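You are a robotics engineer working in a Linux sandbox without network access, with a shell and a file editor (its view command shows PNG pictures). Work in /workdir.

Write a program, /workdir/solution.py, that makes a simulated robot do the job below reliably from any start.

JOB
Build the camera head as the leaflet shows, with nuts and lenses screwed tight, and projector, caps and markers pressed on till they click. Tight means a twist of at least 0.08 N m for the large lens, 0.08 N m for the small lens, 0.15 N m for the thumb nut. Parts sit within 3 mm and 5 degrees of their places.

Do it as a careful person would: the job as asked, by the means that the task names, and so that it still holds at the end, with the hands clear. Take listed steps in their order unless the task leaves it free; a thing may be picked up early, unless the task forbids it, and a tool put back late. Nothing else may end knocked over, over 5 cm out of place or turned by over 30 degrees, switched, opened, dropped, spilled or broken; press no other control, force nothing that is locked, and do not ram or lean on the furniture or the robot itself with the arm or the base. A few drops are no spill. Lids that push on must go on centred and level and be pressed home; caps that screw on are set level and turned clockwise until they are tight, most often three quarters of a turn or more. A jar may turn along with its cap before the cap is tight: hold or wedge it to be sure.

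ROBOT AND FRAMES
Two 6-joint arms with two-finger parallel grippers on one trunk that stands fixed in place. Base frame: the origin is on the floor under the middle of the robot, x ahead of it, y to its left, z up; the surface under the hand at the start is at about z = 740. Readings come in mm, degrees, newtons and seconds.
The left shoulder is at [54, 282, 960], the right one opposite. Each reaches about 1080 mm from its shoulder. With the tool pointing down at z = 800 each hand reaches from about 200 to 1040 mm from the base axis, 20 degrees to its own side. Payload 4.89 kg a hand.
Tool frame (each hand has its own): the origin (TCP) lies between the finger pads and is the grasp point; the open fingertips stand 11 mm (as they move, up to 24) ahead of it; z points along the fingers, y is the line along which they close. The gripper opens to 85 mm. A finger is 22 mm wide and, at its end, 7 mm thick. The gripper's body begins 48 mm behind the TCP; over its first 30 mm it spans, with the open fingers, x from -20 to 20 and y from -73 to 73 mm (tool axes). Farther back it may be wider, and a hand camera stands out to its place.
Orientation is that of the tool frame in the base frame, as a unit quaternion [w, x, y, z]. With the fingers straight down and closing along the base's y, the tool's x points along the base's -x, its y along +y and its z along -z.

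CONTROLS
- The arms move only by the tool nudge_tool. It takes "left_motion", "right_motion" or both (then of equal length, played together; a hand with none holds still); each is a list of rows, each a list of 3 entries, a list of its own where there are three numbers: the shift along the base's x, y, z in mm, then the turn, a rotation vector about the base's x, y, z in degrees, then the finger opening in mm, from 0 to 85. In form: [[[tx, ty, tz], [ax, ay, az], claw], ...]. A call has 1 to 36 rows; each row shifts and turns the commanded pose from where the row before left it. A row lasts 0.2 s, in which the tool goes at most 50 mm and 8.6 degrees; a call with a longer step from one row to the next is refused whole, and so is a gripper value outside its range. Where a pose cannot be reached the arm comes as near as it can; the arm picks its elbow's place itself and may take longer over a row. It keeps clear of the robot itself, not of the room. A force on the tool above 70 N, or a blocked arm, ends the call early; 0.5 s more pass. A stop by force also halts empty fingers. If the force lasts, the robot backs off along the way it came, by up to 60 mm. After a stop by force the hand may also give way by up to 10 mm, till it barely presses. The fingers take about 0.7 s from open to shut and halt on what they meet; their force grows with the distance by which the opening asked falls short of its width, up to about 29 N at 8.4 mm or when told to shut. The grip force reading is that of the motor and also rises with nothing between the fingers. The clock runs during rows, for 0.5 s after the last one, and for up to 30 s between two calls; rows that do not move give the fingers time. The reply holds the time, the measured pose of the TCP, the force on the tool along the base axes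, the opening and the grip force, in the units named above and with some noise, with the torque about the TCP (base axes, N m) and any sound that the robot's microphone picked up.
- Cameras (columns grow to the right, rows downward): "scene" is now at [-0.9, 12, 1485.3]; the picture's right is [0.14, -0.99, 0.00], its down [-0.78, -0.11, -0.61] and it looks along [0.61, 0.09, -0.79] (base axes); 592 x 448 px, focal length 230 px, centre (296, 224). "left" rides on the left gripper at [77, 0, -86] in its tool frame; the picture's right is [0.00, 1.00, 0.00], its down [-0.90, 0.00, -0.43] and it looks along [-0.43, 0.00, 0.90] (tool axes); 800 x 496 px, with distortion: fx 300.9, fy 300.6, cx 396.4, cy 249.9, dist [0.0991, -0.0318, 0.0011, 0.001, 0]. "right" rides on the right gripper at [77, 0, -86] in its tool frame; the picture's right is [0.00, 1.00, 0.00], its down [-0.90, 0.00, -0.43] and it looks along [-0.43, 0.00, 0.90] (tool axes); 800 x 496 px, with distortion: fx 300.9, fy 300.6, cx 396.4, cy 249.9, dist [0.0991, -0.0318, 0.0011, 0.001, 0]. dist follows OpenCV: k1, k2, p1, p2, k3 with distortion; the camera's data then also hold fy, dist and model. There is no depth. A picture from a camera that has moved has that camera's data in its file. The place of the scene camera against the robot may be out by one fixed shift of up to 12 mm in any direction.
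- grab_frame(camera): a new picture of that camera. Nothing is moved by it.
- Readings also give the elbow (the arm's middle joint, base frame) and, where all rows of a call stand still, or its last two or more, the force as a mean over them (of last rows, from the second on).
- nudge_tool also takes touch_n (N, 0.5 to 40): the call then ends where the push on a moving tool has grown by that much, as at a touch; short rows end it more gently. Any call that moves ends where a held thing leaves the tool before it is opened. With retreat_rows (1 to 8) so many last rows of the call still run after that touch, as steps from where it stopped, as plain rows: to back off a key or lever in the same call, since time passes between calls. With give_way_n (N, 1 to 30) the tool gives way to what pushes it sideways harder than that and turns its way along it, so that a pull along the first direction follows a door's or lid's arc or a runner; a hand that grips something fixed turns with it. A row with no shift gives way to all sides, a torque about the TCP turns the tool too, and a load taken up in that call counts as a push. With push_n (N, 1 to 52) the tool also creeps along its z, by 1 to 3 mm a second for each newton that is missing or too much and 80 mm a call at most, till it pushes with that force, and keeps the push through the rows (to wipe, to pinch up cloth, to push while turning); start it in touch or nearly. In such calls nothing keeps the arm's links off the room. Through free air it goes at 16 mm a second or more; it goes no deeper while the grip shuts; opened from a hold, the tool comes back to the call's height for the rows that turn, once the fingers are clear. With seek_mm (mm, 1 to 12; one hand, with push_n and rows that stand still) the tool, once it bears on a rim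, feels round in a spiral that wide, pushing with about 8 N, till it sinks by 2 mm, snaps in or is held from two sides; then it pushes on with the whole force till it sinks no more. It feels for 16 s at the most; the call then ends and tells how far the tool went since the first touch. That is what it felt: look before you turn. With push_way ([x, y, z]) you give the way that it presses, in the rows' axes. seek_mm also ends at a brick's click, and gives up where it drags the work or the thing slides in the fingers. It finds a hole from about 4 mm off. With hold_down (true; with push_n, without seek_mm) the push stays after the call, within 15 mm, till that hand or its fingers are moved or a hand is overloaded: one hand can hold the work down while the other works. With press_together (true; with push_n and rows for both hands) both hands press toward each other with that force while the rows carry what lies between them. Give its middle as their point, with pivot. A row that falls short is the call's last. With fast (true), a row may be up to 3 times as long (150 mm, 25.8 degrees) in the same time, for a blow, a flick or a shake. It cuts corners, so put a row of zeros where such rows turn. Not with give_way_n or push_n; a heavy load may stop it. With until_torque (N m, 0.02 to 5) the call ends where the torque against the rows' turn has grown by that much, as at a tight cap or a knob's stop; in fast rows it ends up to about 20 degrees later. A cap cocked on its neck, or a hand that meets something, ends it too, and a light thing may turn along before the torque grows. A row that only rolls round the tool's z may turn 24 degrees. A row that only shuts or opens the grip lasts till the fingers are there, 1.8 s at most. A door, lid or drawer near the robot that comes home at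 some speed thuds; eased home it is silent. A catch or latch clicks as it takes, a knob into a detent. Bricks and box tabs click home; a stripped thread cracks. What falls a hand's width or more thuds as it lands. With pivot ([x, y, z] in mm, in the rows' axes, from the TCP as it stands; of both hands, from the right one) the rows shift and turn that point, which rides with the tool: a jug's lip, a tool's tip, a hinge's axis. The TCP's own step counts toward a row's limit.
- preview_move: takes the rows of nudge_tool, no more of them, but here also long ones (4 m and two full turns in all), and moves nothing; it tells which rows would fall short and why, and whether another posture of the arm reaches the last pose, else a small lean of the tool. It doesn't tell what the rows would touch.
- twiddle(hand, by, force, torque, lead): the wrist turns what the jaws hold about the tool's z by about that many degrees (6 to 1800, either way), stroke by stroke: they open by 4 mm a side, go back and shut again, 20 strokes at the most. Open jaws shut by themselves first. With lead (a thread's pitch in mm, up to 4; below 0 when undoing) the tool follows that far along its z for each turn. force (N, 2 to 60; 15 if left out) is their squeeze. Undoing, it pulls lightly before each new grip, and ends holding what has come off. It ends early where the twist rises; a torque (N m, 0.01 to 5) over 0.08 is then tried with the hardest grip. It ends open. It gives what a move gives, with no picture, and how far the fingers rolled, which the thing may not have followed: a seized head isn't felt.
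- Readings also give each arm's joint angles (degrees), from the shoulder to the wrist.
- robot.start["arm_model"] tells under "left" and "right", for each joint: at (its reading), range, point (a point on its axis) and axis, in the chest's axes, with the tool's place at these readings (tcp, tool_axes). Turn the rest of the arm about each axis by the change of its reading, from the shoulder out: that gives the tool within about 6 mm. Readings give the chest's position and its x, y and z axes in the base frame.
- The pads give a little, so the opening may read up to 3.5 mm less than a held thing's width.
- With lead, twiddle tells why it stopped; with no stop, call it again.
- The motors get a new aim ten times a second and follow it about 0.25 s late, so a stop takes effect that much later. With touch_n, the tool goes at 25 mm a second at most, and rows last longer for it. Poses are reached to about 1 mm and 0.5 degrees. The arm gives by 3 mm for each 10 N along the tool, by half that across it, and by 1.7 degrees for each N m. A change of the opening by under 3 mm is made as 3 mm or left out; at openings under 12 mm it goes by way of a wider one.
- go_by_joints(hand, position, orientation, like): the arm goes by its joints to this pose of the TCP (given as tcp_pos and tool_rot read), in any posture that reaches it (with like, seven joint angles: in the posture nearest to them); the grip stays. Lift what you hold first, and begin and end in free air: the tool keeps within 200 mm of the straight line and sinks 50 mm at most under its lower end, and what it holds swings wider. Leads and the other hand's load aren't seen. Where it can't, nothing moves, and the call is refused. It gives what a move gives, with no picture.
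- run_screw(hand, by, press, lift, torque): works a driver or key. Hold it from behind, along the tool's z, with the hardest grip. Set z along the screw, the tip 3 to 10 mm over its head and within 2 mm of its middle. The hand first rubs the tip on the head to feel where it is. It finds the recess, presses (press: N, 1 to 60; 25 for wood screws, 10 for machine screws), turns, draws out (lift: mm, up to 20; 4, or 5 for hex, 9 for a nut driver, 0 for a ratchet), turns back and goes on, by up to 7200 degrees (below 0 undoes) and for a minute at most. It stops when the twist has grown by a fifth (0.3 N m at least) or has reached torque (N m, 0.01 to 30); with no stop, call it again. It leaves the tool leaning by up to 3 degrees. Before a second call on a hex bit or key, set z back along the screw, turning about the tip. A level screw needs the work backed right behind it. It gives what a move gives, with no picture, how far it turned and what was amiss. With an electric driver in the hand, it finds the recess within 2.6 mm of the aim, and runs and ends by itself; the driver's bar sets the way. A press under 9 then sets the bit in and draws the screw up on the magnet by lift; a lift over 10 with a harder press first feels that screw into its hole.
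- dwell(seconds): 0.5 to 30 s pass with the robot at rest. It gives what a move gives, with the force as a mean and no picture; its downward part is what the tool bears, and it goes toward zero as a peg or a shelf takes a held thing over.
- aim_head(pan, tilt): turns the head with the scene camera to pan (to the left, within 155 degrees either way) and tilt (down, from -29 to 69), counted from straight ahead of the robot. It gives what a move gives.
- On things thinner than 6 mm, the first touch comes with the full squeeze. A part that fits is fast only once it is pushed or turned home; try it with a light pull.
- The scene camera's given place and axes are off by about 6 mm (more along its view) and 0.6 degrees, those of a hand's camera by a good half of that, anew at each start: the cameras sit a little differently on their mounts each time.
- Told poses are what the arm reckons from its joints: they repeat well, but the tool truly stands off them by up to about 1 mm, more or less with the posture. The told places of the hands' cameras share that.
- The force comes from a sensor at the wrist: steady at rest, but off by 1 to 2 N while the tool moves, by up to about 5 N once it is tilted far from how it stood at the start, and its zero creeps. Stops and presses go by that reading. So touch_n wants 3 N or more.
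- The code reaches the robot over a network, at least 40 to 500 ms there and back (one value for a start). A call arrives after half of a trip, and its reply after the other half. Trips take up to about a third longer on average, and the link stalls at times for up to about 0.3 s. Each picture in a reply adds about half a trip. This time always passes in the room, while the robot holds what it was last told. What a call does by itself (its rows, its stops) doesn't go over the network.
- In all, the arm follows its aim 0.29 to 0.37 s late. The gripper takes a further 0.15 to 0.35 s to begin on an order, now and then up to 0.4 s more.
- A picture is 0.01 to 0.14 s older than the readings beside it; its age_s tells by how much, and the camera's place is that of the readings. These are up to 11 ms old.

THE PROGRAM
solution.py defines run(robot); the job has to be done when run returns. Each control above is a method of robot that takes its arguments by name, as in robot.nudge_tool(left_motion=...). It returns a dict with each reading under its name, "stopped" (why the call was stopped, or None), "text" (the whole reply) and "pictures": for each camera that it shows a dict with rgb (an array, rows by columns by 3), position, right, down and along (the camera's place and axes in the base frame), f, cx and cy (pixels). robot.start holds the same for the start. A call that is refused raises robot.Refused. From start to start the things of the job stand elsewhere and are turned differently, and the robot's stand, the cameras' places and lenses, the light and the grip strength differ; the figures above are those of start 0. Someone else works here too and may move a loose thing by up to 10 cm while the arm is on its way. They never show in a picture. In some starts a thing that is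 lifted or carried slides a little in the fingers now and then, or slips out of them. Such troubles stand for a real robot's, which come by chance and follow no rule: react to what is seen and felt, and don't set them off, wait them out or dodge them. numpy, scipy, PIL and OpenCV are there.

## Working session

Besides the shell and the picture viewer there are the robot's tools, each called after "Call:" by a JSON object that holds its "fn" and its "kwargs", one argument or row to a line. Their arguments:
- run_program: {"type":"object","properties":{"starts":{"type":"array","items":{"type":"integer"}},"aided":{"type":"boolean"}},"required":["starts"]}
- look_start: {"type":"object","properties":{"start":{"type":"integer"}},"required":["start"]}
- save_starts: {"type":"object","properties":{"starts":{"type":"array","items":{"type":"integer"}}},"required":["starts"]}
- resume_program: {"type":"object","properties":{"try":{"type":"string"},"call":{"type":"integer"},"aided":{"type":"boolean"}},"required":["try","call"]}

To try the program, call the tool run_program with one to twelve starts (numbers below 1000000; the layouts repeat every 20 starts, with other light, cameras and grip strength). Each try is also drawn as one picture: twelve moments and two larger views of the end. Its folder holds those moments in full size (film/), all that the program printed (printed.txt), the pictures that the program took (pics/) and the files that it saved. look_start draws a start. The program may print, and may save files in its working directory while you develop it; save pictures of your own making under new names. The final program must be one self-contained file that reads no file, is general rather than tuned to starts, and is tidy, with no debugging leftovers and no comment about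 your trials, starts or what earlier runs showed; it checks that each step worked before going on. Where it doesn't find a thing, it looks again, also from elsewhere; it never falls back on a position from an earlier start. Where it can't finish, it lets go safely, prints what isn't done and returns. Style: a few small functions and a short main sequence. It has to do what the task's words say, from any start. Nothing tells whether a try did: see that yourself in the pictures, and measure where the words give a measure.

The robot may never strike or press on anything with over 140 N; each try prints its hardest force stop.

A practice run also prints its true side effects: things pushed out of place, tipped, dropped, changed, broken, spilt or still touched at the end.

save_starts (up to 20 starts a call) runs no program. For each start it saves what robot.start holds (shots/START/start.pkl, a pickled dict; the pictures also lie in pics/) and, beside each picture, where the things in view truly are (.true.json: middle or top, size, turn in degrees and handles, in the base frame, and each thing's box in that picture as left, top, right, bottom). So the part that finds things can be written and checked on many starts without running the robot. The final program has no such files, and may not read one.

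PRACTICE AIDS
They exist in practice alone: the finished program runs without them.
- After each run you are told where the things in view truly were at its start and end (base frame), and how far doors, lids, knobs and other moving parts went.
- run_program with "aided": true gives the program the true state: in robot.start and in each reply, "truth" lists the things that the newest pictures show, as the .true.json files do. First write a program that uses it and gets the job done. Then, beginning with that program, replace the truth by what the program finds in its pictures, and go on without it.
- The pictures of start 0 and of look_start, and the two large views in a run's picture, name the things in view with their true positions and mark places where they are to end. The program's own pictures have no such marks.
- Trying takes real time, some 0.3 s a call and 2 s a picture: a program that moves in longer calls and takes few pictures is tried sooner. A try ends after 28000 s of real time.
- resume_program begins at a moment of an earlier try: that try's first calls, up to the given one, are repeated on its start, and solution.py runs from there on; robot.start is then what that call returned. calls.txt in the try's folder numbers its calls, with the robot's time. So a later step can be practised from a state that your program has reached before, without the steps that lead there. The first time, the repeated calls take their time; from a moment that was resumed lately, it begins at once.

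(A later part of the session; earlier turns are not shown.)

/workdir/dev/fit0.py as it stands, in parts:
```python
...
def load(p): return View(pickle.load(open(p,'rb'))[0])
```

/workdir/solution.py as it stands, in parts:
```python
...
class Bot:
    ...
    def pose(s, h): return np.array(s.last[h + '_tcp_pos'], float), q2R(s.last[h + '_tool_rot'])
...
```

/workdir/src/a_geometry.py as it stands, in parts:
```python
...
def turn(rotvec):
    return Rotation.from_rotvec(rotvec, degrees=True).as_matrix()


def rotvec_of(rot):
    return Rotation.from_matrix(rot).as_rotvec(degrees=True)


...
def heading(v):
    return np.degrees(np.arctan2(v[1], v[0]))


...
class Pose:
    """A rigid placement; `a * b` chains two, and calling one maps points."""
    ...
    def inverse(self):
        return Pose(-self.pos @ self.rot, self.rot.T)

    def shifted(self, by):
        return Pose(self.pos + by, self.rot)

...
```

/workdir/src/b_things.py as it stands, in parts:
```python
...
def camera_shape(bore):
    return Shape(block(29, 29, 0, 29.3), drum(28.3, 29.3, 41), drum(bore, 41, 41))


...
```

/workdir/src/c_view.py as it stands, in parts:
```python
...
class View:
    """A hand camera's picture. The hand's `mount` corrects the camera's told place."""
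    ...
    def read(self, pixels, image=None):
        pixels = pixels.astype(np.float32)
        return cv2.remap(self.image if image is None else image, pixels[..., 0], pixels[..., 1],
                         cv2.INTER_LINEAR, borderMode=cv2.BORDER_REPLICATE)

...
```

```bash
cd /workdir && cat src/c_view.py dev/lib.py dev/base.py dev/e3.py dev/vw.py
```

```text
# ---------------------------------------------------------------- pictures and edge fitting

def fingertip(opening):
    """How far the fingertips stand ahead of the TCP."""
    return np.interp(opening, [0, 22, 40, 60, 75, 85], [23.9, 23.8, 22.6, 19.0, 14.7, 10.8])


class View:
    """A hand camera's picture. The hand's `mount` corrects the camera's told place."""

    def __init__(self, picture, hand):
        axes = np.array([picture['right'], picture['down'], picture['along']], float).T
        self.told = Pose(picture['position'], Rotation.from_matrix(axes).as_matrix())
        self.hand, self.tool, self.opening = hand, hand.pose, hand.opening
        self.focal = np.array([picture['f'], picture['fy']])
        self.centre = np.array([picture['cx'], picture['cy']])
        self.dist = picture['dist']
        self.image = cv2.GaussianBlur(picture['rgb'].astype(np.float32), (0, 0), 0.7)
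        self.size = np.array(self.image.shape[1::-1])

    @property
    def camera(self):
        return self.told * self.hand.mount

    def project(self, points):
        x, y, z = np.moveaxis(self.camera.inverse()(points), -1, 0)
        x, y = (np.clip(v / np.maximum(z, 1), -1.6, 1.6) for v in (x, y))
        k1, k2, p1, p2, k3 = self.dist
        rr = x * x + y * y
        gain = 1 + rr * (k1 + rr * (k2 + rr * k3)) + 2 * (p1 * y + p2 * x)
        return np.stack([x * gain + p2 * rr, y * gain + p1 * rr], -1) * self.focal + self.centre

    def shows(self, points):
        """Which points lie in the picture and are not behind the gripper."""
        to_tool = self.tool.inverse()
        eye = to_tool(self.camera.pos)
        ray = to_tool(points) - eye
        share = np.minimum(1, (fingertip(self.opening) + 2 - eye[2]) / np.maximum(ray[..., 2], 1e-3))
        x, y = eye[0] + share * ray[..., 0], eye[1] + share * ray[..., 1]
        clear = (x > 15) | (np.abs(y) < self.opening / 2 - 1.5) & (ray[..., 0] > -1.45 * ray[..., 2])
        pixels = self.project(points)
        return clear & np.all((pixels > 4) & (pixels < self.size - 5), axis=-1) & (ray[..., 2] > 0)

    def read(self, pixels, image=None):
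        pixels = pixels.astype(np.float32)
        return cv2.remap(self.image if image is None else image, pixels[..., 0], pixels[..., 1],
                         cv2.INTER_LINEAR, borderMode=cv2.BORDER_REPLICATE)

    def edges(self, shape, pose, others=()):
        """The visible edge points of a placed shape, their pixels and their normals in the picture."""
        eye = self.camera.pos
        points, tangents = shape.edges(pose.inverse()(eye))
        points, tangents = pose(points), tangents @ pose.rot.T
        shown = self.shows(points)
        for other in others:
            path = points + np.arange(2, 140, 5)[:, None, None] * unit(eye - points)
            shown &= other.distance(path).min(axis=0) > 1
        points, tangents = points[shown], tangents[shown]
        pixels = self.project(points)
        along = unit(self.project(points + 0.2 * tangents) - pixels)
        return points, pixels, along[:, ::-1] * [-1, 1]

    def nearest_edge(self, pixels, normals, reach):
        """How far along each normal the likeliest edge in the picture lies, and how clear it is (0 to 1)."""
        offsets = np.arange(-reach - 1.5, reach + 1.6, 0.5)
        grid = pixels[:, None] + offsets[:, None] * normals[:, None]
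        along = (normals[:, ::-1] * [1, -1])[:, None]
        before, middle, after = (self.read(grid + k * along) for k in (-1, 0, 1))
        profile = (before + middle + after) / 3
        slope = np.linalg.norm(profile[:, 2:] - profile[:, :-2], axis=2)
        crosswise = np.linalg.norm(after - before, axis=2)[:, 2:-2] / 2
        low, top, high, offsets = slope[:, :-2], slope[:, 1:-1], slope[:, 2:], offsets[2:-2]
        clarity = top ** 2 / (top ** 2 + 4 * crosswise ** 2 + 30) * ((top >= low) & (top > high))
        best = (clarity * top ** 0.3 * np.exp(-0.5 * (offsets / reach) ** 2)).argmax(axis=1)
        low, top, high, clarity = (a[np.arange(len(best)), best] for a in (low, top, high, clarity))
        return offsets[best] + np.clip(0.25 * (low - high) / np.minimum(low - 2 * top + high, -1e-6), -0.3, 0.3), clarity


def edge_terms(view, shape, pose, others, reach):
    """For each visible edge point: itself, its pull per mm of shift, its miss in pixels and its clarity."""
    points, pixels, normals = view.edges(shape, pose, others)
    if len(points) == 0:
        return points, points, np.zeros(0), np.zeros(0)
    pull = np.stack([((view.project(points + 0.1 * e) - pixels) * normals).sum(1) / 0.1 for e in np.eye(3)], 1)
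    return (points, pull) + view.nearest_edge(pixels, normals, reach)


def fit(shape, pose, views, spread, reaches=(6, 4, 3, 2, 1.5), others=(), axes=np.eye(3), calibrate=()):
    """Moves a shape onto the edges in the views; returns its pose and the share of its edges that match.

    `spread` is the doubt about the given pose: three shifts and three turns, along `axes`.
    The camera mounts of the hands in `calibrate` are corrected as well.
    """
    doubt = np.array(list(spread) + [3, 3, 6, 0.4, 0.4, 0.4] * len(calibrate), float)
    moved = np.zeros(len(doubt))
    for reach in reaches:
        middle = pose(shape.height / 2 * Z)
        rows, misses, weights = [], [], []
        for view in views:
            points, pull, miss, clarity = edge_terms(view, shape, pose, others, reach)
            camera = view.camera
            by_mount = -np.hstack([pull @ camera.rot, np.radians(np.cross(points - camera.pos, pull)) @ camera.rot])
            rows.append(np.hstack([pull @ axes, np.radians(np.cross(points - middle, pull)) @ axes]
                                  + [by_mount * (hand is view.hand) for hand in calibrate]))
            misses.append(miss)
            weights.append(clarity)
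        rows, misses, weights = np.vstack(rows), np.concatenate(misses), np.concatenate(weights)
        step = np.zeros(len(doubt))
        for scale in (reach, reach / 2, reach / 3, reach / 3):
            weight = 0.5 * weights / (1 + ((misses - rows @ step) / scale) ** 2) ** 2
            step = np.linalg.solve(rows.T * weight @ rows + np.diag(doubt ** -2),
                                   rows.T @ (weight * misses) - moved / doubt ** 2)
        moved += step
        pose = pose.turned(turn(axes @ step[3:6]), middle).shifted(axes @ step[:3])
        for hand, change in zip(calibrate, step[6:].reshape(-1, 6)):
            hand.mount = hand.mount * Pose(change[:3], turn(change[3:]))
    matched = weights * np.exp(-((misses - rows @ step) / 1.2) ** 2)
    return pose, matched.sum() / (len(matched) + 10)
import glob,pickle,sys,time,json
import numpy as np, cv2
def loadsrc(g,upto='z'):
    for f in sorted(glob.glob('/workdir/src/*.py')):
        if f.split('/')[-1][0]<=upto: exec(compile(open(f).read(),f,'exec'),g)
loadsrc(globals(),globals().get('UPTO','z'))
_a=np.array([-0.43,0,0.9028]);_a/=np.linalg.norm(_a)
CAM_IN_TOOL=Pose([76.8,0,-86.2],np.array([[0,1,0],np.cross(_a,[0,1,0]),_a]).T)
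class FakeHand:
    def __init__(s,name): s.name=name; s.mount=Pose(); s.opening=85; s.pose=Pose()
def mkview(path,hand,opening=85):
    pic=pickle.load(open(path,'rb'))[0]
    return picview(pic,hand,opening)
def picview(pic,hand,opening=85):
    axes=np.array([pic['right'],pic['down'],pic['along']],float).T
    hand.pose=Pose(pic['position'],Rotation.from_matrix(axes).as_matrix())*CAM_IN_TOOL.inverse(); hand.opening=pic.get('width',opening)
    return View(pic,hand)
def overlay(view,shape,pose,half=None,size=300,others=()):
    P,uv,n=view.edges(shape,pose,others)
    c=view.project(pose(shape.height/2*Z))
    d=np.linalg.norm(pose.pos-view.camera.pos)
    hp=(half or max(shape.radius,shape.height/2)*1.7)*300/d*1.1
    k=size/(2*hp); M=np.array([[k,0,size/2-k*c[0]],[0,k,size/2-k*c[1]]])
    im=cv2.warpAffine((255*(np.clip(view.image[:,:,::-1],0,255)/255)**0.7).astype(np.uint8),M,(size,size),flags=cv2.INTER_CUBIC)
    for u in uv: cv2.circle(im,tuple(int(x) for x in np.round((u*k+M[:,2])*16)),14,(0,255,0),-1,cv2.LINE_AA,4)
    return im
def grid(ims,n):
    h=max(i.shape[0] for i in ims);w=max(i.shape[1] for i in ims)
    ims=[cv2.copyMakeBorder(i,0,h-i.shape[0],0,w-i.shape[1],cv2.BORDER_CONSTANT) for i in ims]
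    while len(ims)%n: ims.append(np.zeros_like(ims[0]))
    return np.vstack([np.hstack(ims[i:i+n]) for i in range(0,len(ims),n)])
def pp(p): return f'{np.round(p.pos,2)} yaw {heading(p.rot[:,0]):.2f} axis {np.round(p.axis,3)}'
def mp(m): return f'{np.round(m.pos,2)} {np.round(rotvec_of(m.rot),2)}'
np.set_printoptions(suppress=True,linewidth=200)
def survey(run):
    H={'l':FakeHand('left'),'r':FakeHand('right')}
    S=[mkview(f,H[f.split('/')[-1][1]]) for f in sorted(glob.glob(run+'/s[lr]?.pkl'))]
    C=[mkview(f,H[f.split('/')[-1][1]]) for f in sorted(glob.glob(run+'/c[lr]?.pkl'))]
    return H,S,C,pickle.load(open(run+'/truth.pkl','rb'))
RUNS={int(r.split('start')[1]):r for r in glob.glob('/workdir/runs/00[68]_start*')}
def allrows(shape,eye): return np.vstack([shape.creases]+[e for s in shape.solids for e in shape.outlines_of(*s,eye)])
def tune(build,par,free,data,spread,iters=(3,2,1.5,1.5),refit=True):
    """data: list of [views, pose]"""
    par={k:v+0.0137*(i+1) for i,(k,v) in enumerate(par.items())}
    for reach in iters:
        S=build(**par); J=[];M=[];W=[]
        for n,d in enumerate(data):
            if refit: d[1]=fit(S,d[1],d[0],spread,(reach,reach))[0]
            pose=d[1]
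            for v in d[0]:
                eye=pose.inverse()(v.camera.pos); A=allrows(S,eye)
                P,pull,miss,cl=edge_terms(v,S,pose,(),reach)
                if not len(P): continue
                idx=np.linalg.norm(pose(A[:,:3])[None]-P[:,None],axis=2).argmin(1)
                cols=[]
                for k in free:
                    for e in (1e-3,-1e-3):
                        B=allrows(build(**{**par,k:par[k]+e}),eye)
                        if len(B)==len(A): break
                    cols.append((((B-A)[idx,:3]@pose.rot.T)*pull).sum(1)/e)
                Pj=np.zeros((len(P),6*len(data))); Pj[:,6*n:6*n+6]=np.hstack([pull,np.radians(np.cross(P-pose.pos,pull))])
                J.append(np.hstack([np.array(cols).T,Pj]));M.append(miss);W.append(cl)
        J=np.vstack(J);M=np.concatenate(M);W=np.concatenate(W);st=np.zeros(J.shape[1])
        reg=np.r_[np.ones(len(free)),np.tile(np.array(spread,float)**-2,len(data))]
        for sc in (reach,reach/2,reach/2):
            w=W/(1+((M-J@st)/sc)**2)**2; st=np.linalg.solve(J.T*w@J+np.diag(reg),J.T@(w*M))
        for k,s in zip(free,st): par[k]+=s
    return {k:round(float(v),2) for k,v in par.items()}
import numpy as np, cv2, pickle
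from scipy.spatial.transform import Rotation as Rot

DOWN = np.array([[-1., 0, 0], [0, 1, 0], [0, 0, -1]])
def rz(a): return Rot.from_euler('z', a, degrees=True).as_matrix()
def ry(a): return Rot.from_euler('y', a, degrees=True).as_matrix()
def rx(a): return Rot.from_euler('x', a, degrees=True).as_matrix()
def q2R(q): return Rot.from_quat([q[1], q[2], q[3], q[0]]).as_matrix()
def R2q(R):
    q = Rot.from_matrix(R).as_quat(); return [float(q[3]), float(q[0]), float(q[1]), float(q[2])]

class Bot:
    def __init__(s, robot):
        s.r = robot; s.last = robot.start; s.n = 0
        s.w = {h: float(min(85, s.last[h + '_width'])) for h in ('left', 'right')}
    def pose(s, h): return np.array(s.last[h + '_tcp_pos'], float), q2R(s.last[h + '_tool_rot'])
    def rows(s, h, p, R, w, step=45, astep=8):
        p0, R0 = s.pose(h)
        d = np.array(p, float) - p0
        rv = Rot.from_matrix(R @ R0.T).as_rotvec(degrees=True)
        n = int(max(1, np.ceil(np.linalg.norm(d) / step), np.ceil(np.linalg.norm(rv) / astep)))
        return [[(d / n).tolist(), (rv / n).tolist(), float(w)] for _ in range(n)]
    def move(s, h, p, R=None, w=None, step=45, astep=8, **kw):
        if R is None: R = s.pose(h)[1]
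        if w is not None: s.w[h] = w
        rows = s.rows(h, p, R, s.w[h], step, astep)
        for i in range(0, len(rows), 36):
            s.last = s.r.nudge_tool(**{h + '_motion': rows[i:i + 36]}, **kw)
            if s.last['stopped']: print('STOP', s.last['stopped']); break
        return s.last
    def shot(s, cam, name=None):
        r = s.r.grab_frame(camera=cam)
        pic = r['pictures'][cam]
        if name: pickle.dump((pic, r.get('truth')), open(name + '.pkl', 'wb'))
        return pic
CAM = np.array([77., 0, -86])
def reach(h, p, R):
    s = 1 if h == 'left' else -1
    W = np.array(p) - 242 * R[:, 2] - [60, 420 * s, 960]
    a = np.arctan2(W[1], W[0]) + s * np.arcsin(127 / np.hypot(*W[:2]))
    n = np.array([-np.sin(a), np.cos(a), 0]); f = np.cross(R[:, 2], n); f /= np.linalg.norm(f)
    W1 = W - 100 * f; W1 -= (W1 @ n) * n
    return np.linalg.norm(W1)
def run(robot):
    b = Bot(robot)
    T = {}
    def note(t):
        for x in t or []: T[(x['name'], tuple(x['centre']))] = x
    note(robot.start['truth'])
    def shot(h, n):
        r = robot.grab_frame(camera=h); note(r['truth'])
        pic = dict(r['pictures'][h]); pic['tcp'] = b.last[h + '_tcp_pos']; pic['rot'] = b.last[h + '_tool_rot']; pic['width'] = b.last[h + '_width']
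        pickle.dump((pic, r['truth']), open(n + '.pkl', 'wb'))
    for k, (x, y) in enumerate([(480, -280), (620, -280), (760, -280), (880, -280)]):
        b.move('right', [x, y, 1030], DOWN); shot('right', f'sr{k}')
    b.move('right', [500, -450, 1030], DOWN)
    for k, (x, y) in enumerate([(480, 380), (620, 380), (760, 380), (900, 380), (820, 80), (700, 60), (590, 60), (480, 60)]):
        b.move('left', [x, y, 1030], DOWN); shot('left', f'sl{k}')
    F = [x for x in T.values() if 'frame' in x['name']][0]
    c = np.array([F['centre'][0], F['centre'][1], 761.])
    for h in ('left', 'right'):
        s = 1 if h == 'left' else -1
        az = np.degrees(np.arctan2(c[1] - 420 * s, c[0] - 60))
        for k, (yaw, tilt, dist) in enumerate([(0, 0, 200), (90, 0, 190), (-90, 0, 190), (az, -30, 200), (0, 12, 170)]):
            R = rz(yaw) @ ry(tilt) @ DOWN
            p = c - R @ (np.array([-0.25, 0, 0.97]) * dist + CAM)
            u = np.array([60, 420 * s, p[2]]) - p; u /= np.linalg.norm(u)
            while reach(h, p, R) > 800: p = p + 5 * u
            b.move(h, p, R); shot(h, f'c{h[0]}{k}')
        b.move(h, [500, 450 * s, 1000], DOWN)
    pickle.dump(list(T.values()), open('truth.pkl', 'wb'))
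import pickle,cv2,numpy as np
def load(p): return pickle.load(open(p,'rb'))[0]
def Kd(pic):
    return np.array([[pic['f'],0,pic['cx']],[0,pic.get('fy',pic['f']),pic['cy']],[0,0,1.]]), np.array(pic.get('dist',np.zeros(5)),float)
def proj(pic,P):
    R=np.array([pic['right'],pic['down'],pic['along']],float)
    c=(np.asarray(P,float).reshape(-1,3)-pic['position'])@R.T
    K,d=Kd(pic)
    return cv2.projectPoints(c,np.zeros(3),np.zeros(3),K,d)[0].reshape(-1,2)
def virt(pic,target,half,size=400,up=(0,0,1)):
    # virtual pinhole looking at target; half = half-size in mm at target
    t=np.array(target,float);z=t-pic['position'];D=np.linalg.norm(z);z/=D
    x=np.cross(z,up);x/=np.linalg.norm(x);y=np.cross(z,x)
    hw,hh=(half,half) if np.isscalar(half) else half
    W=size;H=int(size*hh/hw)
    u,v=np.meshgrid(np.linspace(-hw,hw,W),np.linspace(-hh,hh,H))
    P=t+u[...,None]*x+v[...,None]*y
    m=proj(pic,P).reshape(H,W,2).astype(np.float32)
    return cv2.remap(pic['rgb'][:,:,::-1],m[...,0],m[...,1],cv2.INTER_CUBIC)
def ortho(pic,c,hw,hh,z,res=0.25,yaw=0):
    u,v=np.meshgrid(np.arange(-hw,hw,res),np.arange(-hh,hh,res))
    a=np.radians(yaw);ex=np.array([np.cos(a),np.sin(a),0]);ey=np.array([-np.sin(a),np.cos(a),0])
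    P=np.array([c[0],c[1],z])+u[...,None]*ex-v[...,None]*ey
    m=proj(pic,P).reshape(*u.shape,2).astype(np.float32)
    return cv2.remap(pic['rgb'][:,:,::-1],m[...,0],m[...,1],cv2.INTER_CUBIC)
def grid(ims,n):
    h=max(i.shape[0] for i in ims);w=max(i.shape[1] for i in ims)
    ims=[cv2.copyMakeBorder(i,0,h-i.shape[0],0,w-i.shape[1],cv2.BORDER_CONSTANT) for i in ims]
    while len(ims)%n: ims.append(np.zeros_like(ims[0]))
    return np.vstack([np.hstack(ims[i:i+n]) for i in range(0,len(ims),n)])
def gam(im,g=0.6): return (255*(im/255.)**g).astype(np.uint8)
def ray(pic,uv):
    K,d=Kd(pic);n=cv2.undistortPoints(np.array(uv,float).reshape(-1,1,2),K,d).reshape(2)
    v=np.array(pic['along'])+n[0]*np.array(pic['right'])+n[1]*np.array(pic['down']);return v/np.linalg.norm(v)
def tri(obs):
    A=np.zeros((3,3));b=np.zeros(3)
    for pic,uv in obs:
        d=ray(pic,uv);M=np.eye(3)-np.outer(d,d);A+=M;b+=M@pic['position']
    return np.linalg.solve(A,b)
```

```bash
cd /workdir && cat layouts.txt | head -150; wc layouts.txt
```

```text
--- 0
  blue camera        [534.0, 290.0, 768.0] [29.0, 29.0, 41.0] yaw 25.0 tilt 0 [748.0, 789.0]
  camera head frame  [624.0, 75.0, 767.0] [240.0, 88.0, 55.0] yaw -89.0 tilt 0 [740.0, 795.0]
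  clamp plate        [658.0, -230.0, 761.0] [228.0, 46.0, 8.0] yaw -90.0 tilt 0 [757.0, 765.0]
  dot projector      [708.0, 357.0, 758.0] [20.0, 20.0, 40.0] yaw -170.0 tilt 90 [748.0, 768.0]
  large lens         [782.0, 378.0, 760.0] [34.0, 34.0, 40.0] yaw 97.0 tilt 0 [740.0, 780.0]
  large lens cap     [643.0, 489.0, 745.0] [38.0, 38.0, 11.0] yaw 121.0 tilt 0 [740.0, 751.0]
  parts board        [596.0, -231.0, 748.0] [240.0, 200.0, 17.0] yaw -90.0 tilt 0 [740.0, 757.0]
  parts board        [630.0, 335.0, 746.0] [200.0, 200.0, 12.0] yaw -90.0 tilt 0 [740.0, 752.0]
  red camera         [725.0, 39.0, 760.0] [29.0, 29.0, 41.0] yaw 8.0 tilt 0 [740.0, 781.0]
  small lens         [459.0, 108.0, 756.0] [28.0, 28.0, 32.0] yaw 133.0 tilt 0 [740.0, 772.0]
  small lens cap     [761.0, 181.0, 745.0] [32.0, 32.0, 11.0] yaw -139.0 tilt 0 [740.0, 751.0]
  thumb nut          [362.0, 52.0, 747.0] [22.0, 22.0, 14.0] yaw -23.0 tilt 0 [740.0, 754.0]
  thumb nut          [801.0, -114.0, 747.0] [22.0, 22.0, 14.0] yaw 70.0 tilt 0 [740.0, 754.0]
  tracking marker    [523.0, 59.0, 748.0] [19.0, 19.0, 45.0] yaw 53.0 tilt 85 [737.0, 760.0]
  tracking marker    [524.0, 6.0, 748.0] [19.0, 19.0, 45.0] yaw 47.0 tilt 85 [737.0, 760.0]
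  tracking marker    [740.0, -17.0, 748.0] [19.0, 19.0, 45.0] yaw 120.0 tilt 85 [737.0, 760.0]
--- 1
  blue camera        [855.0, -75.0, 760.0] [29.0, 29.0, 41.0] yaw -7.0 tilt 0 [740.0, 781.0]
  camera head frame  [731.0, 39.0, 767.0] [240.0, 88.0, 55.0] yaw -10.0 tilt 0 [740.0, 795.0]
  clamp plate        [796.0, -261.0, 761.0] [228.0, 46.0, 8.0] yaw -92.0 tilt 0 [757.0, 765.0]
  dot projector      [538.0, -19.0, 750.0] [20.0, 20.0, 40.0] yaw -4.0 tilt 90 [740.0, 760.0]
  large lens         [742.0, 213.0, 768.0] [34.0, 34.0, 40.0] yaw -81.0 tilt 0 [748.0, 788.0]
  large lens cap     [563.0, 99.0, 745.0] [38.0, 38.0, 11.0] yaw -21.0 tilt 0 [740.0, 751.0]
  parts board        [734.0, -259.0, 748.0] [240.0, 200.0, 17.0] yaw -92.0 tilt 0 [740.0, 757.0]
  parts board        [756.0, 305.0, 746.0] [200.0, 200.0, 12.0] yaw -85.0 tilt 0 [740.0, 752.0]
  red camera         [872.0, 156.0, 760.0] [29.0, 29.0, 41.0] yaw -55.0 tilt 0 [740.0, 781.0]
  small lens         [806.0, 243.0, 764.0] [28.0, 28.0, 32.0] yaw -147.0 tilt 0 [748.0, 780.0]
  small lens cap     [654.0, 251.0, 751.0] [32.0, 32.0, 11.0] yaw -166.0 tilt 23 [739.0, 764.0]
  thumb nut          [611.0, -222.0, 747.0] [22.0, 22.0, 14.0] yaw -22.0 tilt 0 [740.0, 754.0]
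  thumb nut          [703.0, -78.0, 747.0] [22.0, 22.0, 14.0] yaw 163.0 tilt 0 [740.0, 754.0]
  tracking marker    [600.0, -305.0, 748.0] [19.0, 19.0, 45.0] yaw 27.0 tilt 85 [737.0, 760.0]
  tracking marker    [862.0, -250.0, 748.0] [19.0, 19.0, 45.0] yaw 3.0 tilt 85 [734.0, 763.0]
  tracking marker    [875.0, -182.0, 748.0] [19.0, 19.0, 45.0] yaw 123.0 tilt 85 [734.0, 763.0]
--- 2
  blue camera        [412.0, 172.0, 760.0] [29.0, 29.0, 41.0] yaw -122.0 tilt 0 [740.0, 781.0]
  camera head frame  [665.0, 69.0, 767.0] [240.0, 88.0, 55.0] yaw -110.0 tilt 0 [740.0, 795.0]
  clamp plate        [712.0, -208.0, 761.0] [228.0, 46.0, 8.0] yaw -77.0 tilt 0 [757.0, 765.0]
  dot projector      [497.0, 138.0, 750.0] [20.0, 20.0, 40.0] yaw 166.0 tilt 90 [740.0, 760.0]
  large lens         [616.0, 251.0, 768.0] [34.0, 34.0, 40.0] yaw -16.0 tilt 0 [748.0, 788.0]
  large lens cap     [770.0, 509.0, 745.0] [38.0, 38.0, 11.0] yaw -127.0 tilt 0 [740.0, 751.0]
  parts board        [630.0, 335.0, 746.0] [200.0, 200.0, 12.0] yaw -90.0 tilt 0 [740.0, 752.0]
  parts board        [652.0, -221.0, 748.0] [240.0, 200.0, 17.0] yaw -77.0 tilt 0 [740.0, 757.0]
  red camera         [530.0, 56.0, 760.0] [29.0, 29.0, 41.0] yaw 127.0 tilt 0 [740.0, 781.0]
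  small lens         [803.0, 428.0, 756.0] [28.0, 28.0, 32.0] yaw 92.0 tilt 0 [740.0, 772.0]
  small lens cap     [468.0, 263.0, 745.0] [32.0, 32.0, 11.0] yaw 166.0 tilt 0 [740.0, 751.0]
  thumb nut          [418.0, -118.0, 747.0] [22.0, 22.0, 14.0] yaw 164.0 tilt 0 [740.0, 754.0]
  thumb nut          [554.0, -15.0, 747.0] [22.0, 22.0, 14.0] yaw 83.0 tilt 0 [740.0, 754.0]
  tracking marker    [612.0, -245.0, 756.0] [19.0, 19.0, 45.0] yaw 60.0 tilt 85 [745.0, 768.0]
  tracking marker    [646.0, -177.0, 756.0] [19.0, 19.0, 45.0] yaw 132.0 tilt 85 [745.0, 768.0]
  tracking marker    [663.0, -274.0, 756.0] [19.0, 19.0, 45.0] yaw 25.0 tilt 85 [745.0, 768.0]
--- 3
  blue camera        [743.0, 291.0, 768.0] [29.0, 29.0, 41.0] yaw 81.0 tilt 0 [748.0, 789.0]
  camera head frame  [745.0, 182.0, 767.0] [240.0, 88.0, 55.0] yaw -17.0 tilt 0 [740.0, 795.0]
  clamp plate        [799.0, -153.0, 761.0] [228.0, 46.0, 8.0] yaw -95.0 tilt 0 [757.0, 765.0]
  dot projector      [690.0, 327.0, 758.0] [20.0, 20.0, 40.0] yaw 157.0 tilt 90 [748.0, 768.0]
  large lens         [700.0, 66.0, 760.0] [34.0, 34.0, 40.0] yaw -14.0 tilt 0 [740.0, 780.0]
  large lens cap     [649.0, 581.0, 745.0] [38.0, 38.0, 11.0] yaw 90.0 tilt 0 [740.0, 751.0]
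  parts board        [708.0, 384.0, 746.0] [200.0, 200.0, 12.0] yaw -86.0 tilt 0 [740.0, 752.0]
  parts board        [738.0, -148.0, 748.0] [240.0, 200.0, 17.0] yaw -95.0 tilt 0 [740.0, 757.0]
  red camera         [680.0, 464.0, 768.0] [29.0, 29.0, 41.0] yaw 69.0 tilt 0 [748.0, 789.0]
  small lens         [628.0, 306.0, 764.0] [28.0, 28.0, 32.0] yaw 165.0 tilt 0 [748.0, 780.0]
  small lens cap     [807.0, 541.0, 745.0] [32.0, 32.0, 11.0] yaw -18.0 tilt 0 [740.0, 751.0]
  thumb nut          [581.0, 105.0, 747.0] [22.0, 22.0, 14.0] yaw -150.0 tilt 0 [740.0, 754.0]
  thumb nut          [756.0, 74.0, 747.0] [22.0, 22.0, 14.0] yaw -117.0 tilt 0 [740.0, 754.0]
  tracking marker    [567.0, -152.0, 748.0] [19.0, 19.0, 45.0] yaw -84.0 tilt 85 [737.0, 760.0]
  tracking marker    [589.0, -209.0, 748.0] [19.0, 19.0, 45.0] yaw -108.0 tilt 85 [737.0, 760.0]
  tracking marker    [757.0, 11.0, 748.0] [19.0, 19.0, 45.0] yaw -25.0 tilt 85 [737.0, 760.0]
--- 4
  blue camera        [907.0, 377.0, 760.0] [29.0, 29.0, 41.0] yaw -20.0 tilt 0 [740.0, 781.0]
  camera head frame  [636.0, 7.0, 767.0] [240.0, 88.0, 55.0] yaw 2.0 tilt 0 [740.0, 795.0]
  clamp plate        [712.0, -225.0, 761.0] [228.0, 46.0, 8.0] yaw -84.0 tilt 0 [757.0, 765.0]
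  dot projector      [471.0, 125.0, 750.0] [20.0, 20.0, 40.0] yaw -176.0 tilt 90 [740.0, 760.0]
  large lens         [616.0, 284.0, 768.0] [34.0, 34.0, 40.0] yaw -43.0 tilt 0 [748.0, 788.0]
  large lens cap     [712.0, 141.0, 745.0] [38.0, 38.0, 11.0] yaw -164.0 tilt 0 [740.0, 751.0]
  parts board        [650.0, -232.0, 748.0] [240.0, 200.0, 17.0] yaw -84.0 tilt 0 [740.0, 757.0]
  parts board        [680.0, 285.0, 746.0] [200.0, 200.0, 12.0] yaw -90.0 tilt 0 [740.0, 752.0]
  red camera         [525.0, 282.0, 760.0] [29.0, 29.0, 41.0] yaw 104.0 tilt 0 [740.0, 781.0]
  small lens         [585.0, 154.0, 756.0] [28.0, 28.0, 32.0] yaw 58.0 tilt 0 [740.0, 772.0]
  small lens cap     [598.0, 431.0, 745.0] [32.0, 32.0, 11.0] yaw 98.0 tilt 0 [740.0, 751.0]
  thumb nut          [579.0, -263.0, 755.0] [22.0, 22.0, 14.0] yaw -34.0 tilt 0 [748.0, 762.0]
  thumb nut          [800.0, -63.0, 747.0] [22.0, 22.0, 14.0] yaw -50.0 tilt 0 [740.0, 754.0]
  tracking marker    [522.0, 93.0, 748.0] [19.0, 19.0, 45.0] yaw -159.0 tilt 85 [737.0, 760.0]
  tracking marker    [626.0, -310.0, 756.0] [19.0, 19.0, 45.0] yaw 77.0 tilt 85 [745.0, 768.0]
  tracking marker    [651.0, -386.0, 748.0] [19.0, 19.0, 45.0] yaw -3.0 tilt 85 [737.0, 760.0]
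--- 5
  blue camera        [859.0, -72.0, 760.0] [29.0, 29.0, 41.0] yaw 4.0 tilt 0 [740.0, 781.0]
  camera head frame  [712.0, 39.0, 767.0] [240.0, 88.0, 55.0] yaw -87.0 tilt 0 [740.0, 795.0]
  clamp plate        [792.0, -245.0, 761.0] [228.0, 46.0, 8.0] yaw -90.0 tilt 0 [757.0, 765.0]
  dot projector      [668.0, 402.0, 758.0] [20.0, 20.0, 40.0] yaw -20.0 tilt 90 [746.0, 770.0]
  large lens         [869.0, 399.0, 760.0] [34.0, 34.0, 40.0] yaw 115.0 tilt 0 [740.0, 780.0]
  large lens cap     [553.0, 143.0, 745.0] [38.0, 38.0, 11.0] yaw -73.0 tilt 0 [740.0, 751.0]
  parts board        [664.0, 309.0, 746.0] [200.0, 200.0, 12.0] yaw -91.0 tilt 0 [740.0, 752.0]
  parts board        [730.0, -245.0, 748.0] [240.0, 200.0, 17.0] yaw -90.0 tilt 0 [740.0, 757.0]
  red camera         [827.0, 49.0, 760.0] [29.0, 29.0, 41.0] yaw 135.0 tilt 0 [740.0, 781.0]
  small lens         [842.0, 274.0, 756.0] [28.0, 28.0, 32.0] yaw 152.0 tilt 0 [740.0, 772.0]
  small lens cap     [743.0, 466.0, 745.0] [32.0, 32.0, 11.0] yaw -18.0 tilt 0 [740.0, 751.0]
  thumb nut          [578.0, 21.0, 747.0] [22.0, 22.0, 14.0] yaw -73.0 tilt 0 [740.0, 754.0]
  thumb nut          [631.0, -355.0, 755.0] [22.0, 22.0, 14.0] yaw -179.0 tilt 0 [748.0, 762.0]
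  tracking marker    [585.0, -152.0, 748.0] [19.0, 19.0, 45.0] yaw -174.0 tilt 85 [737.0, 760.0]
  tracking marker    [606.0, -105.0, 748.0] [19.0, 19.0, 45.0] yaw -149.0 tilt 85 [734.0, 763.0]
  tracking marker    [629.0, 102.0, 748.0] [19.0, 19.0, 45.0] yaw -34.0 tilt 85 [737.0, 760.0]
--- 6
  blue camera        [717.0, 241.0, 765.0] [29.0, 29.0, 41.0] yaw 134.0 tilt 18 [740.0, 791.0]
  camera head frame  [725.0, 49.0, 767.0] [240.0, 88.0, 55.0] yaw 6.0 tilt 0 [740.0, 795.0]
  clamp plate        [900.0, -266.0, 761.0] [228.0, 46.0, 8.0] yaw -91.0 tilt 0 [757.0, 765.0]
  dot projector      [636.0, -81.0, 750.0] [20.0, 20.0, 40.0] yaw -70.0 tilt 90 [740.0, 760.0]
  large lens         [676.0, 301.0, 760.0] [34.0, 34.0, 40.0] yaw 15.0 tilt 0 [740.0, 780.0]
  large lens cap     [600.0, 161.0, 745.0] [38.0, 38.0, 11.0] yaw 58.0 tilt 0 [740.0, 751.0]
  parts board        [830.0, 235.0, 746.0] [200.0, 200.0, 12.0] yaw -90.0 tilt 0 [740.0, 752.0]
  parts board        [838.0, -265.0, 748.0] [240.0, 200.0, 17.0] yaw -91.0 tilt 0 [740.0, 757.0]
  red camera         [857.0, 157.0, 768.0] [29.0, 29.0, 41.0] yaw 177.0 tilt 0 [748.0, 789.0]
  small lens         [797.0, 143.0, 764.0] [28.0, 28.0, 32.0] yaw -110.0 tilt 0 [748.0, 780.0]
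  small lens cap     [751.0, 370.0, 745.0] [32.0, 32.0, 11.0] yaw 49.0 tilt 0 [740.0, 751.0]
  thumb nut          [655.0, -155.0, 747.0] [22.0, 22.0, 14.0] yaw 96.0 tilt 0 [740.0, 754.0]
  thumb nut          [977.0, 2.0, 747.0] [22.0, 22.0, 14.0] yaw 168.0 tilt 0 [740.0, 754.0]
  tracking marker    [678.0, -369.0, 748.0] [19.0, 19.0, 45.0] yaw -112.0 tilt 85 [737.0, 760.0]
  tracking marker    [844.0, -333.0, 756.0] [19.0, 19.0, 45.0] yaw 60.0 tilt 85 [745.0, 768.0]
  tracking marker    [907.0, -33.0, 748.0] [19.0, 19.0, 45.0] yaw 120.0 tilt 85 [737.0, 760.0]
--- 7
  blue camera        [618.0, 12.0, 760.0] [29.0, 29.0, 41.0] yaw 154.0 tilt 0 [740.0, 781.0]
  camera head frame  [709.0, 38.0, 767.0] [240.0, 88.0, 55.0] yaw -88.0 tilt 0 [740.0, 795.0]
  clamp plate        [739.0, -266.0, 761.0] [228.0, 46.0, 8.0] yaw -95.0 tilt 0 [757.0, 765.0]
  dot projector      [739.0, 336.0, 758.0] [20.0, 20.0, 40.0] yaw 146.0 tilt 90 [748.0, 768.0]
  large lens         [910.0, 451.0, 760.0] [34.0, 34.0, 40.0] yaw 98.0 tilt 0 [740.0, 780.0]
  large lens cap     [882.0, 5.0, 745.0] [38.0, 38.0, 11.0] yaw -179.0 tilt 0 [740.0, 751.0]
  parts board        [677.0, -261.0, 748.0] [240.0, 200.0, 17.0] yaw -95.0 tilt 0 [740.0, 757.0]
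  parts board        [712.0, 286.0, 746.0] [200.0, 200.0, 12.0] yaw -89.0 tilt 0 [740.0, 752.0]
  red camera         [595.0, 194.0, 760.0] [29.0, 29.0, 41.0] yaw -5.0 tilt 0 [740.0, 781.0]
  small lens         [681.0, 239.0, 764.0] [28.0, 28.0, 32.0] yaw -42.0 tilt 0 [748.0, 780.0]
  small lens cap     [595.0, 130.0, 745.0] [32.0, 32.0, 11.0] yaw 157.0 tilt 0 [740.0, 751.0]
  thumb nut          [647.0, -357.0, 755.0] [22.0, 22.0, 14.0] yaw 20.0 tilt 0 [748.0, 762.0]
  thumb nut          [826.0, 13.0, 747.0] [22.0, 22.0, 14.0] yaw 147.0 tilt 0 [740.0, 754.0]
  tracking marker    [480.0, -288.0, 748.0] [19.0, 19.0, 45.0] yaw -4.0 tilt 85 [734.0, 763.0]
  tracking marker    [824.0, -58.0, 748.0] [19.0, 19.0, 45.0] yaw -10.0 tilt 85 [737.0, 760.0]
  tracking marker    [881.0, -247.0, 748.0] [19.0, 19.0, 45.0] yaw -72.0 tilt 85 [737.0, 760.0]
--- 8
  blue camera        [868.0, 267.0, 760.0] [29.0, 29.0, 41.0] yaw 88.0 tilt 0 [740.0, 781.0]
  camera head frame  [573.0, 9.0, 767.0] [240.0, 88.0, 55.0] yaw 40.0 tilt 0 [740.0, 795.0]
  clamp plate        [742.0, -295.0, 761.0] [228.0, 46.0, 8.0] yaw -90.0 tilt 0 [757.0, 765.0]
  dot projector      [837.0, 157.0, 750.0] [20.0, 20.0, 40.0] yaw -34.0 tilt 90 [740.0, 760.0]
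  large lens         [547.0, 409.0, 760.0] [34.0, 34.0, 40.0] yaw 167.0 tilt 0 [740.0, 780.0]
  large lens cap     [668.0, 198.0, 753.0] [38.0, 38.0, 11.0] yaw 149.0 tilt 0 [748.0, 759.0]
  parts board        [680.0, -295.0, 748.0] [240.0, 200.0, 17.0] yaw -90.0 tilt 0 [740.0, 757.0]
  parts board        [680.0, 235.0, 746.0] [200.0, 200.0, 12.0] yaw -90.0 tilt 0 [740.0, 752.0]
  red camera         [752.0, 226.0, 768.0] [29.0, 29.0, 41.0] yaw 83.0 tilt 0 [748.0, 789.0]
  small lens         [498.0, 187.0, 756.0] [28.0, 28.0, 32.0] yaw 112.0 tilt 0 [740.0, 772.0]
  small lens cap     [573.0, 269.0, 751.0] [32.0, 32.0, 11.0] yaw -153.0 tilt 21 [738.0, 764.0]
  thumb nut          [753.0, 74.0, 747.0] [22.0, 22.0, 14.0] yaw -161.0 tilt 0 [740.0, 754.0]
  thumb nut          [826.0, -205.0, 747.0] [22.0, 22.0, 14.0] yaw -88.0 tilt 0 [740.0, 754.0]
  338  4552 30220 layouts.txt
```

View /workdir/start0/pics/000_scene.png

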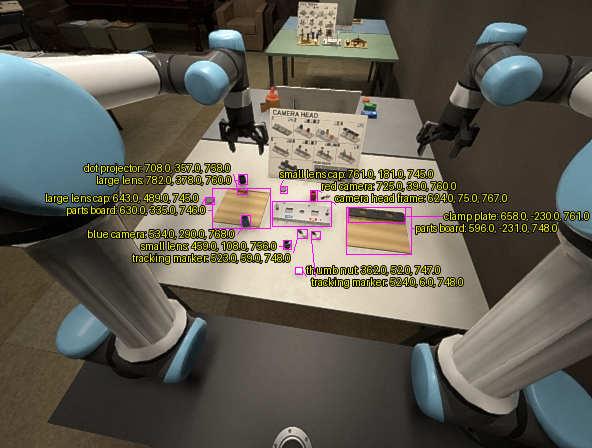

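```bash
cd /workdir && cat dev/g5.py dev/g6.py | head -120; ls view | head -50; ls runs runs/008_start1; python3 -c "
import pickle
t=pickle.load(open('runs/008_start1/truth.pkl','rb'))
for x in t[:6]: print(x)
"
```

```text
from lib import *
H={k:FakeHand(k) for k in 'lr'}
for k,m in pickle.load(open('/workdir/dev/m0.pkl','rb')).items(): H[k].mount=Pose(*m)
def vs(n): return [mkview(f'/workdir/runs/004_start0/{n}{k}.pkl',H['l']) for k in range(3) if n!='scap']+[mkview(f'/workdir/runs/009_start0/{n}3.pkl',H['l'])]
cam=lambda w,h,d,H,b: Shape(block(w,w,0,h),drum(d,h,H),drum(b,H,H))
lens=lambda td,th,bd,bh,r0,r1,fd,H,gd: Shape(drum(td,0,th),drum(bd,th,bh),drum(bd,r0,r0),drum(bd,r1,r1),drum(fd,bh,H-1),drum(fd-2,H-1,H),drum(gd,H,H))
cap=lambda d,H,c: Shape(drum(d,0,H-c),drum(d-2*c,H-c,H))
nut=lambda d,H,cd,ch,b: Shape(drum(cd,0,ch),drum(d,ch,H),drum(b,H,H))
mark=lambda fd,fh,sd,bd,H: Shape(drum(fd,0,fh),drum(sd,fh+3,H-bd+.5),ball(bd,H-bd/2))
proj=lambda d,H,c,w: Shape(drum(d,c,H-c),drum(d-2*c,0,H),drum(w,H,H))
def lying(c,hd,h,t=90): R=turn(hd*Z)@turn(t*Y); return Pose(np.array(c)-R[:,2]*h/2,R)
up=lambda c,y=0:Pose(c,turn(y*Z))
flat=[3,3,.3,.05,.05,3]
ims=[]
for n,b,par,pose,sp in [('blue',cam,dict(w=29,h=29,d=28.5,H=41,b=25.5),up([534,290,748],25),flat),('red',cam,dict(w=29,h=29,d=28.5,H=41,b=17),up([725,39,740],8),flat),
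  ('large',lens,dict(td=25,th=5,bd=34,bh=30,r0=24,r1=28,fd=32.5,H=40,gd=26),up([782,378,740]),flat),('small',lens,dict(td=16,th=5,bd=28,bh=22,r0=16,r1=20,fd=26.5,H=32,gd=20),up([459,108,740]),flat),
  ('lcap',cap,dict(d=38,H=11,c=1),up([643,489,740]),flat),('nut',nut,dict(d=22,H=14,cd=15,ch=4,b=5.5),up([362,52,740]),flat),
  ('mark',mark,dict(fd=13,fh=14,sd=5.5,bd=19,H=45),lying([523,59,748],-143,45,85),[3,3,1,3,3,10]),('proj',proj,dict(d=20,H=40,c=.8,w=10),lying([708,357,758],-96,40),[3,3,1,3,3,10])]:
    V=vs(n); best=max((fit(b(**par),pose.turned(turn(a*Z),pose(par['H']/2*Z)),V,sp,(12,10,8,6,4,3,2)) for a in ((0,10,20,-10) if n in('mark','proj') else (0,))),key=lambda r:r[1])
    d=[[V,best[0]]]; par=tune(b,par,list(par),d,sp); p,q=fit(b(**par),d[0][1],V,sp,(1.5,))
    print(n,par,pp(p),round(q,2))
    ims+=[overlay(v,b(**par),p,size=260) for v in (V[1],V[2],V[3])]
plate=lambda L,W,H,sx,sd,mx,md,pd: Shape(block(L,W,0,H),drum(pd,H,H),*[q for s in (-1,1) for q in (drum(sd,H,H,sx*s),drum(md,H,H,mx*s))],spacing=5)
V=[mkview(f'/workdir/runs/004_start0/plate{k}.pkl',H['r']) for k in range(3)]
par=dict(L=228,W=46,H=8,sx=104,sd=6,mx=54,md=30,pd=22); d=[[V,fit(plate(**par),up([658,-230,757],-90),V,flat,(10,8,6,4))[0]]]
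print(tune(plate,par,list(par),d,flat),pp(d[0][1]))
cv2.imwrite('/workdir/view/a.png',grid(ims,6))
from lib import *
import collections
st=collections.defaultdict(list)
PADS=Shape(*[block(22,7,-27,10.8,0,46*s) for s in (-1,1)])
for s,run in sorted(RUNS.items()):
    H,S,C,T=survey(run)
    F=[x for x in T if 'frame' in x['name']][0]
    p0=Pose(F['centre'][:2]+[762],turn(F['yaw']*Z))
    for h in H.values():
        p,q=fit(FRAME,p0,[v for v in S+C if v.hand is h],[10,10,.3,.05,.05,3],(8,8,6,5,4,3,2,1.5,1.5),calibrate=[h])
        # finger check
        P=[];N=[]
        for sg in (-1,1):
            for a,b in (([11,43.5*sg,10.8],[11,48.5*sg,10.8]),([9,42.5*sg,10.8],[-9,42.5*sg,10.8]),([-11,42.5*sg,8],[-11,42.5*sg,-20])):
                P.append(line(np.array(a),np.array(b),1))
        out=[]
        for v in [v for v in S if v.hand is h][:3]:
            o=[]
            for L in P:
                pts=v.tool(L[:,:3]);uv=v.project(pts);al=unit(v.project(v.tool(L[:,:3]+.2*L[:,3:]))-uv);n=al[:,::-1]*[-1,1]
                o.append(np.median(v.nearest_edge(uv,n,4)[0]))
            out.append(o)
        o=np.median(out,0)
        white=np.median([np.median(v.image[:280].reshape(-1,3),0) for v in S if v.hand is h],0); h.white=white
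        print(s,h.name,mp(h.mount),'z',round(p.pos[2],2),'fing',o.round(1),'white',white.round(),[int(np.percentile(v.image[:280,:,1],75)) for v in S if v.hand is h])
    for t in T:
        c=np.array(t['centre'],float)
        for v in S:
            if v.shows(c[None])[0] and np.linalg.norm(v.camera.pos-c)<520:
                g=np.array([[x,y,0] for x in(-4,0,4) for y in (-4,0,4)])
                col=np.median(v.read(v.project(c+g)[None])[0],0)/v.hand.white
                st[t['name']].append([np.log(col[0]/col[1]),np.log(col[2]/col[1]),col.mean()])
for k,a in st.items():
    a=np.array(a);print('%-18s'%k,len(a),*[np.percentile(a[:,i],[2,15,50,85,98]).round(2) for i in range(3)])
a.png
b.png
scenes.png
runs:
002_start1
003_start0
004_start0
005_start0
005_start6
006_start0
006_start6
007_start0
008_start1
008_start12
008_start14
008_start15
008_start16
008_start18
008_start3
008_start8
008_start9
009_start0

runs/008_start1:
calls.txt
cl0.pkl
cl1.pkl
cl2.pkl
cl3.pkl
cl4.pkl
cr0.pkl
cr1.pkl
cr2.pkl
cr3.pkl
cr4.pkl
film
film.png
pics
printed.txt
sl0.pkl
sl1.pkl
sl2.pkl
sl3.pkl
sl4.pkl
sl5.pkl
sl6.pkl
sl7.pkl
solution.py
sr0.pkl
sr1.pkl
sr2.pkl
sr3.pkl
truth.pkl
{'name': 'camera head frame', 'centre': [731.0, 39.0, 767.0], 'size': [240.0, 88.0, 55.0], 'yaw': -10.0, 'tilt': 0, 'foot_top_z': [740.0, 795.0]}
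{'name': 'blue camera', 'centre': [855.0, -75.0, 760.0], 'size': [29.0, 29.0, 41.0], 'yaw': -7.0, 'tilt': 0, 'foot_top_z': [740.0, 781.0]}
{'name': 'red camera', 'centre': [872.0, 156.0, 760.0], 'size': [29.0, 29.0, 41.0], 'yaw': -55.0, 'tilt': 0, 'foot_top_z': [740.0, 781.0]}
{'name': 'clamp plate', 'centre': [796.0, -261.0, 761.0], 'size': [228.0, 46.0, 8.0], 'yaw': -92.0, 'tilt': 0, 'foot_top_z': [757.0, 765.0]}
{'name': 'large lens', 'centre': [742.0, 213.0, 768.0], 'size': [34.0, 34.0, 40.0], 'yaw': -81.0, 'tilt': 0, 'foot_top_z': [748.0, 788.0]}
{'name': 'large lens cap', 'centre': [563.0, 99.0, 745.0], 'size': [38.0, 38.0, 11.0], 'yaw': -21.0, 'tilt': 0, 'foot_top_z': [740.0, 751.0]}
```

```bash
cd /workdir && cat > src/d_hand.py <<'EOF'


# ---------------------------------------------------------------- the hands

DOWN = np.diag([-1.0, 1, -1])
EYE = np.array([77.0, 0, -86])


class Hand:
    def __init__(self, robot, side):
        self.robot, self.side, self.sign = robot, side, 1 if side == 'left' else -1
        self.mount, self.asked = Pose(), 85.0
        self.note(robot.start)

    def note(self, reply):
        w, x, y, z = reply[self.side + '_tool_rot']
        self.pose = Pose(reply[self.side + '_tcp_pos'], Rotation.from_quat([x, y, z, w]).as_matrix())
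        self.opening = reply[self.side + '_width']
        self.force = np.array(reply[self.side + '_ft_force'])
        self.joints = reply[self.side + '_joint angles']
        self.stopped, self.text = reply['stopped'], reply['text']

    def play(self, steps, **options):
        """Runs rows of shift and turn at the opening asked, until they end or are stopped."""
        rows = [[list(map(float, shift)), list(map(float, spin)), float(self.asked)] for shift, spin in steps]
        for first in range(0, len(rows), 36):
            self.note(self.robot.nudge_tool(**{self.side + '_motion': rows[first:first + 36]}, **options))
            if self.stopped:
                return

    def move(self, *goals, stride=45, **options):
        steps, start = [], self.pose
        for goal in goals:
            shift, spin = goal.pos - start.pos, rotvec_of(goal.rot @ start.rot.T)
            count = int(max(np.linalg.norm(shift) / stride, np.linalg.norm(spin) / 8)) + 1
            steps += [(shift / count, spin / count)] * count
            start = goal
        self.play(steps, **options)

    def rest(self, rows=2, **options):
        self.play([(0 * Z, 0 * Z)] * rows, **options)

    def set_opening(self, opening):
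        self.asked = np.clip(opening, 0, 85)
        self.rest(1)

    def look(self):
        return View(self.robot.grab_frame(camera=self.side)['pictures'][self.side], self)
EOF
cat > dev/x0.py <<'EOF'

# ---- experiment helpers
import pickle, os
np.set_printoptions(suppress=True, linewidth=200, precision=2)
def pp(p): return f'{np.round(p.pos,2)} yaw {heading(p.rot[:,0]):.2f} axis {np.round(p.axis,3)}'
class Spy:
    def __init__(s, r): s.r=r; s.start=r.start; s.Refused=r.Refused; s.n=0; s.truth={}; s.say=False
    def __getattr__(s, name):
        f=getattr(s.r,name)
        def g(**k):
            out=f(**k); s.n+=1
            if out.get('truth'): s.truth=out['truth']
            if s.say and name!='grab_frame':
                print(f'[{s.n}]',name,{a:b for a,b in k.items() if 'motion' not in a})
                for l in out['text'].split('\n'):
                    if not any(w in l for w in ('joint angles','elbow','chest','head pan','tool_rot',s.other+'_')): print('     ',l)
            return out
        return g
def down(pos,yaw=0,tilt=0): return Pose(pos,turn(yaw*Z)@turn(-tilt*Y)@DOWN)
def tr(spy,name):
    for t in spy.truth:
        if name in t['name']: print('   TRUE',t['name'],t['centre'],t['yaw'],t['tilt'],t['foot_top_z'])
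FLAT=[3,3,.3,.05,.05,3]
def near(hand,c,yaws,dist=170):
    V=[]
    for y in yaws:
        R=turn(y*Z)@DOWN
        hand.move(Pose(np.array(c)-R@(np.array([-.35,0,.94])*dist+EYE),R)); V.append(hand.look())
    return V
M0=MOUNTS0
EOF
python3 - <<'EOF'
import pickle
m=pickle.load(open('/workdir/dev/m0.pkl','rb'))
s=open('/workdir/dev/x0.py').read().replace('MOUNTS0',repr({k:(v[0].tolist(),v[1].tolist()) for k,v in m.items()}))
open('/workdir/dev/x0.py','w').write(s)
print(m)
EOF
cat > dev/x1.py <<'EOF'
def run(robot):
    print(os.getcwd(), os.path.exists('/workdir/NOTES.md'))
    spy=Spy(robot); spy.other='right'
    L=Hand(spy,'left'); L.mount=Pose(*M0['l'])
    V=near(L,[624,75,762],(0,-90),190)
    F,q=fit(FRAME,Pose([624,75,762],turn(-89*Z)),V,FLAT); print('frame',pp(F),q)
    for name,bore,c,yaw,x,off in (('blue',25.7,[534,290,748],25,-54,[0,0,0]),('red',17.2,[725,39,740],8,54,[1.5,1,0])):
        S=camera_shape(bore)
        V=near(L,np.array(c)+20*Z,(yaw-60,yaw))
        P,q=fit(S,Pose(c,turn(yaw*Z)),V,FLAT); print(name,pp(P),q)
        g=down(P([0,0,17+23.5]),heading(P.rot[:,0]))
        L.asked=45
        L.move(g.shifted(50*Z)); spy.say=True; L.move(g,stride=15); L.set_opening(0); 
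        held=L.pose.inverse()*P
        L.move(g.shifted(80*Z)); spy.say=False
        v=L.look(); P2,q=fit(S,L.pose*held,[v],[1,1,1,2,2,2]); print('held',pp(held),'seen',pp(L.pose.inverse()*P2),q)
        seat=F*Pose([x,0,-12],turn(90*Z)); g=(seat*held.inverse()).shifted(off)
        L.move(g.shifted(80*Z),g.shifted(20*Z)); v=L.look(); tr(spy,name); tr(spy,'frame')
        spy.say=True
        L.move(g.shifted(14*Z))
        L.rest(2,push_n=10,seek_mm=4)
        print('goal',pp(g),'at',pp(L.pose))
        L.set_opening(42); spy.say=False; L.move(g.shifted(80*Z)); v=L.look(); tr(spy,name); tr(spy,'frame')
    print('calls',spy.n)
EOF
cat src/*.py dev/x0.py dev/x1.py > solution.py
```

```text
{'l': (array([2.49452683, 1.63189334, 1.84717178]), array([[ 0.99999732,  0.00208898, -0.001003  ],
       [-0.00208063,  0.99996371,  0.00826086],
       [ 0.00102022, -0.00825875,  0.99996538]])), 'r': (array([ 3.44892244,  0.03787298, -4.54849966]), array([[ 9.99984882e-01, -5.42107956e-03, -9.21208106e-04],
       [ 5.41611274e-03,  9.99971228e-01, -5.31120148e-03],
       [ 9.49974047e-04,  5.30613181e-03,  9.99985471e-01]]))}
```

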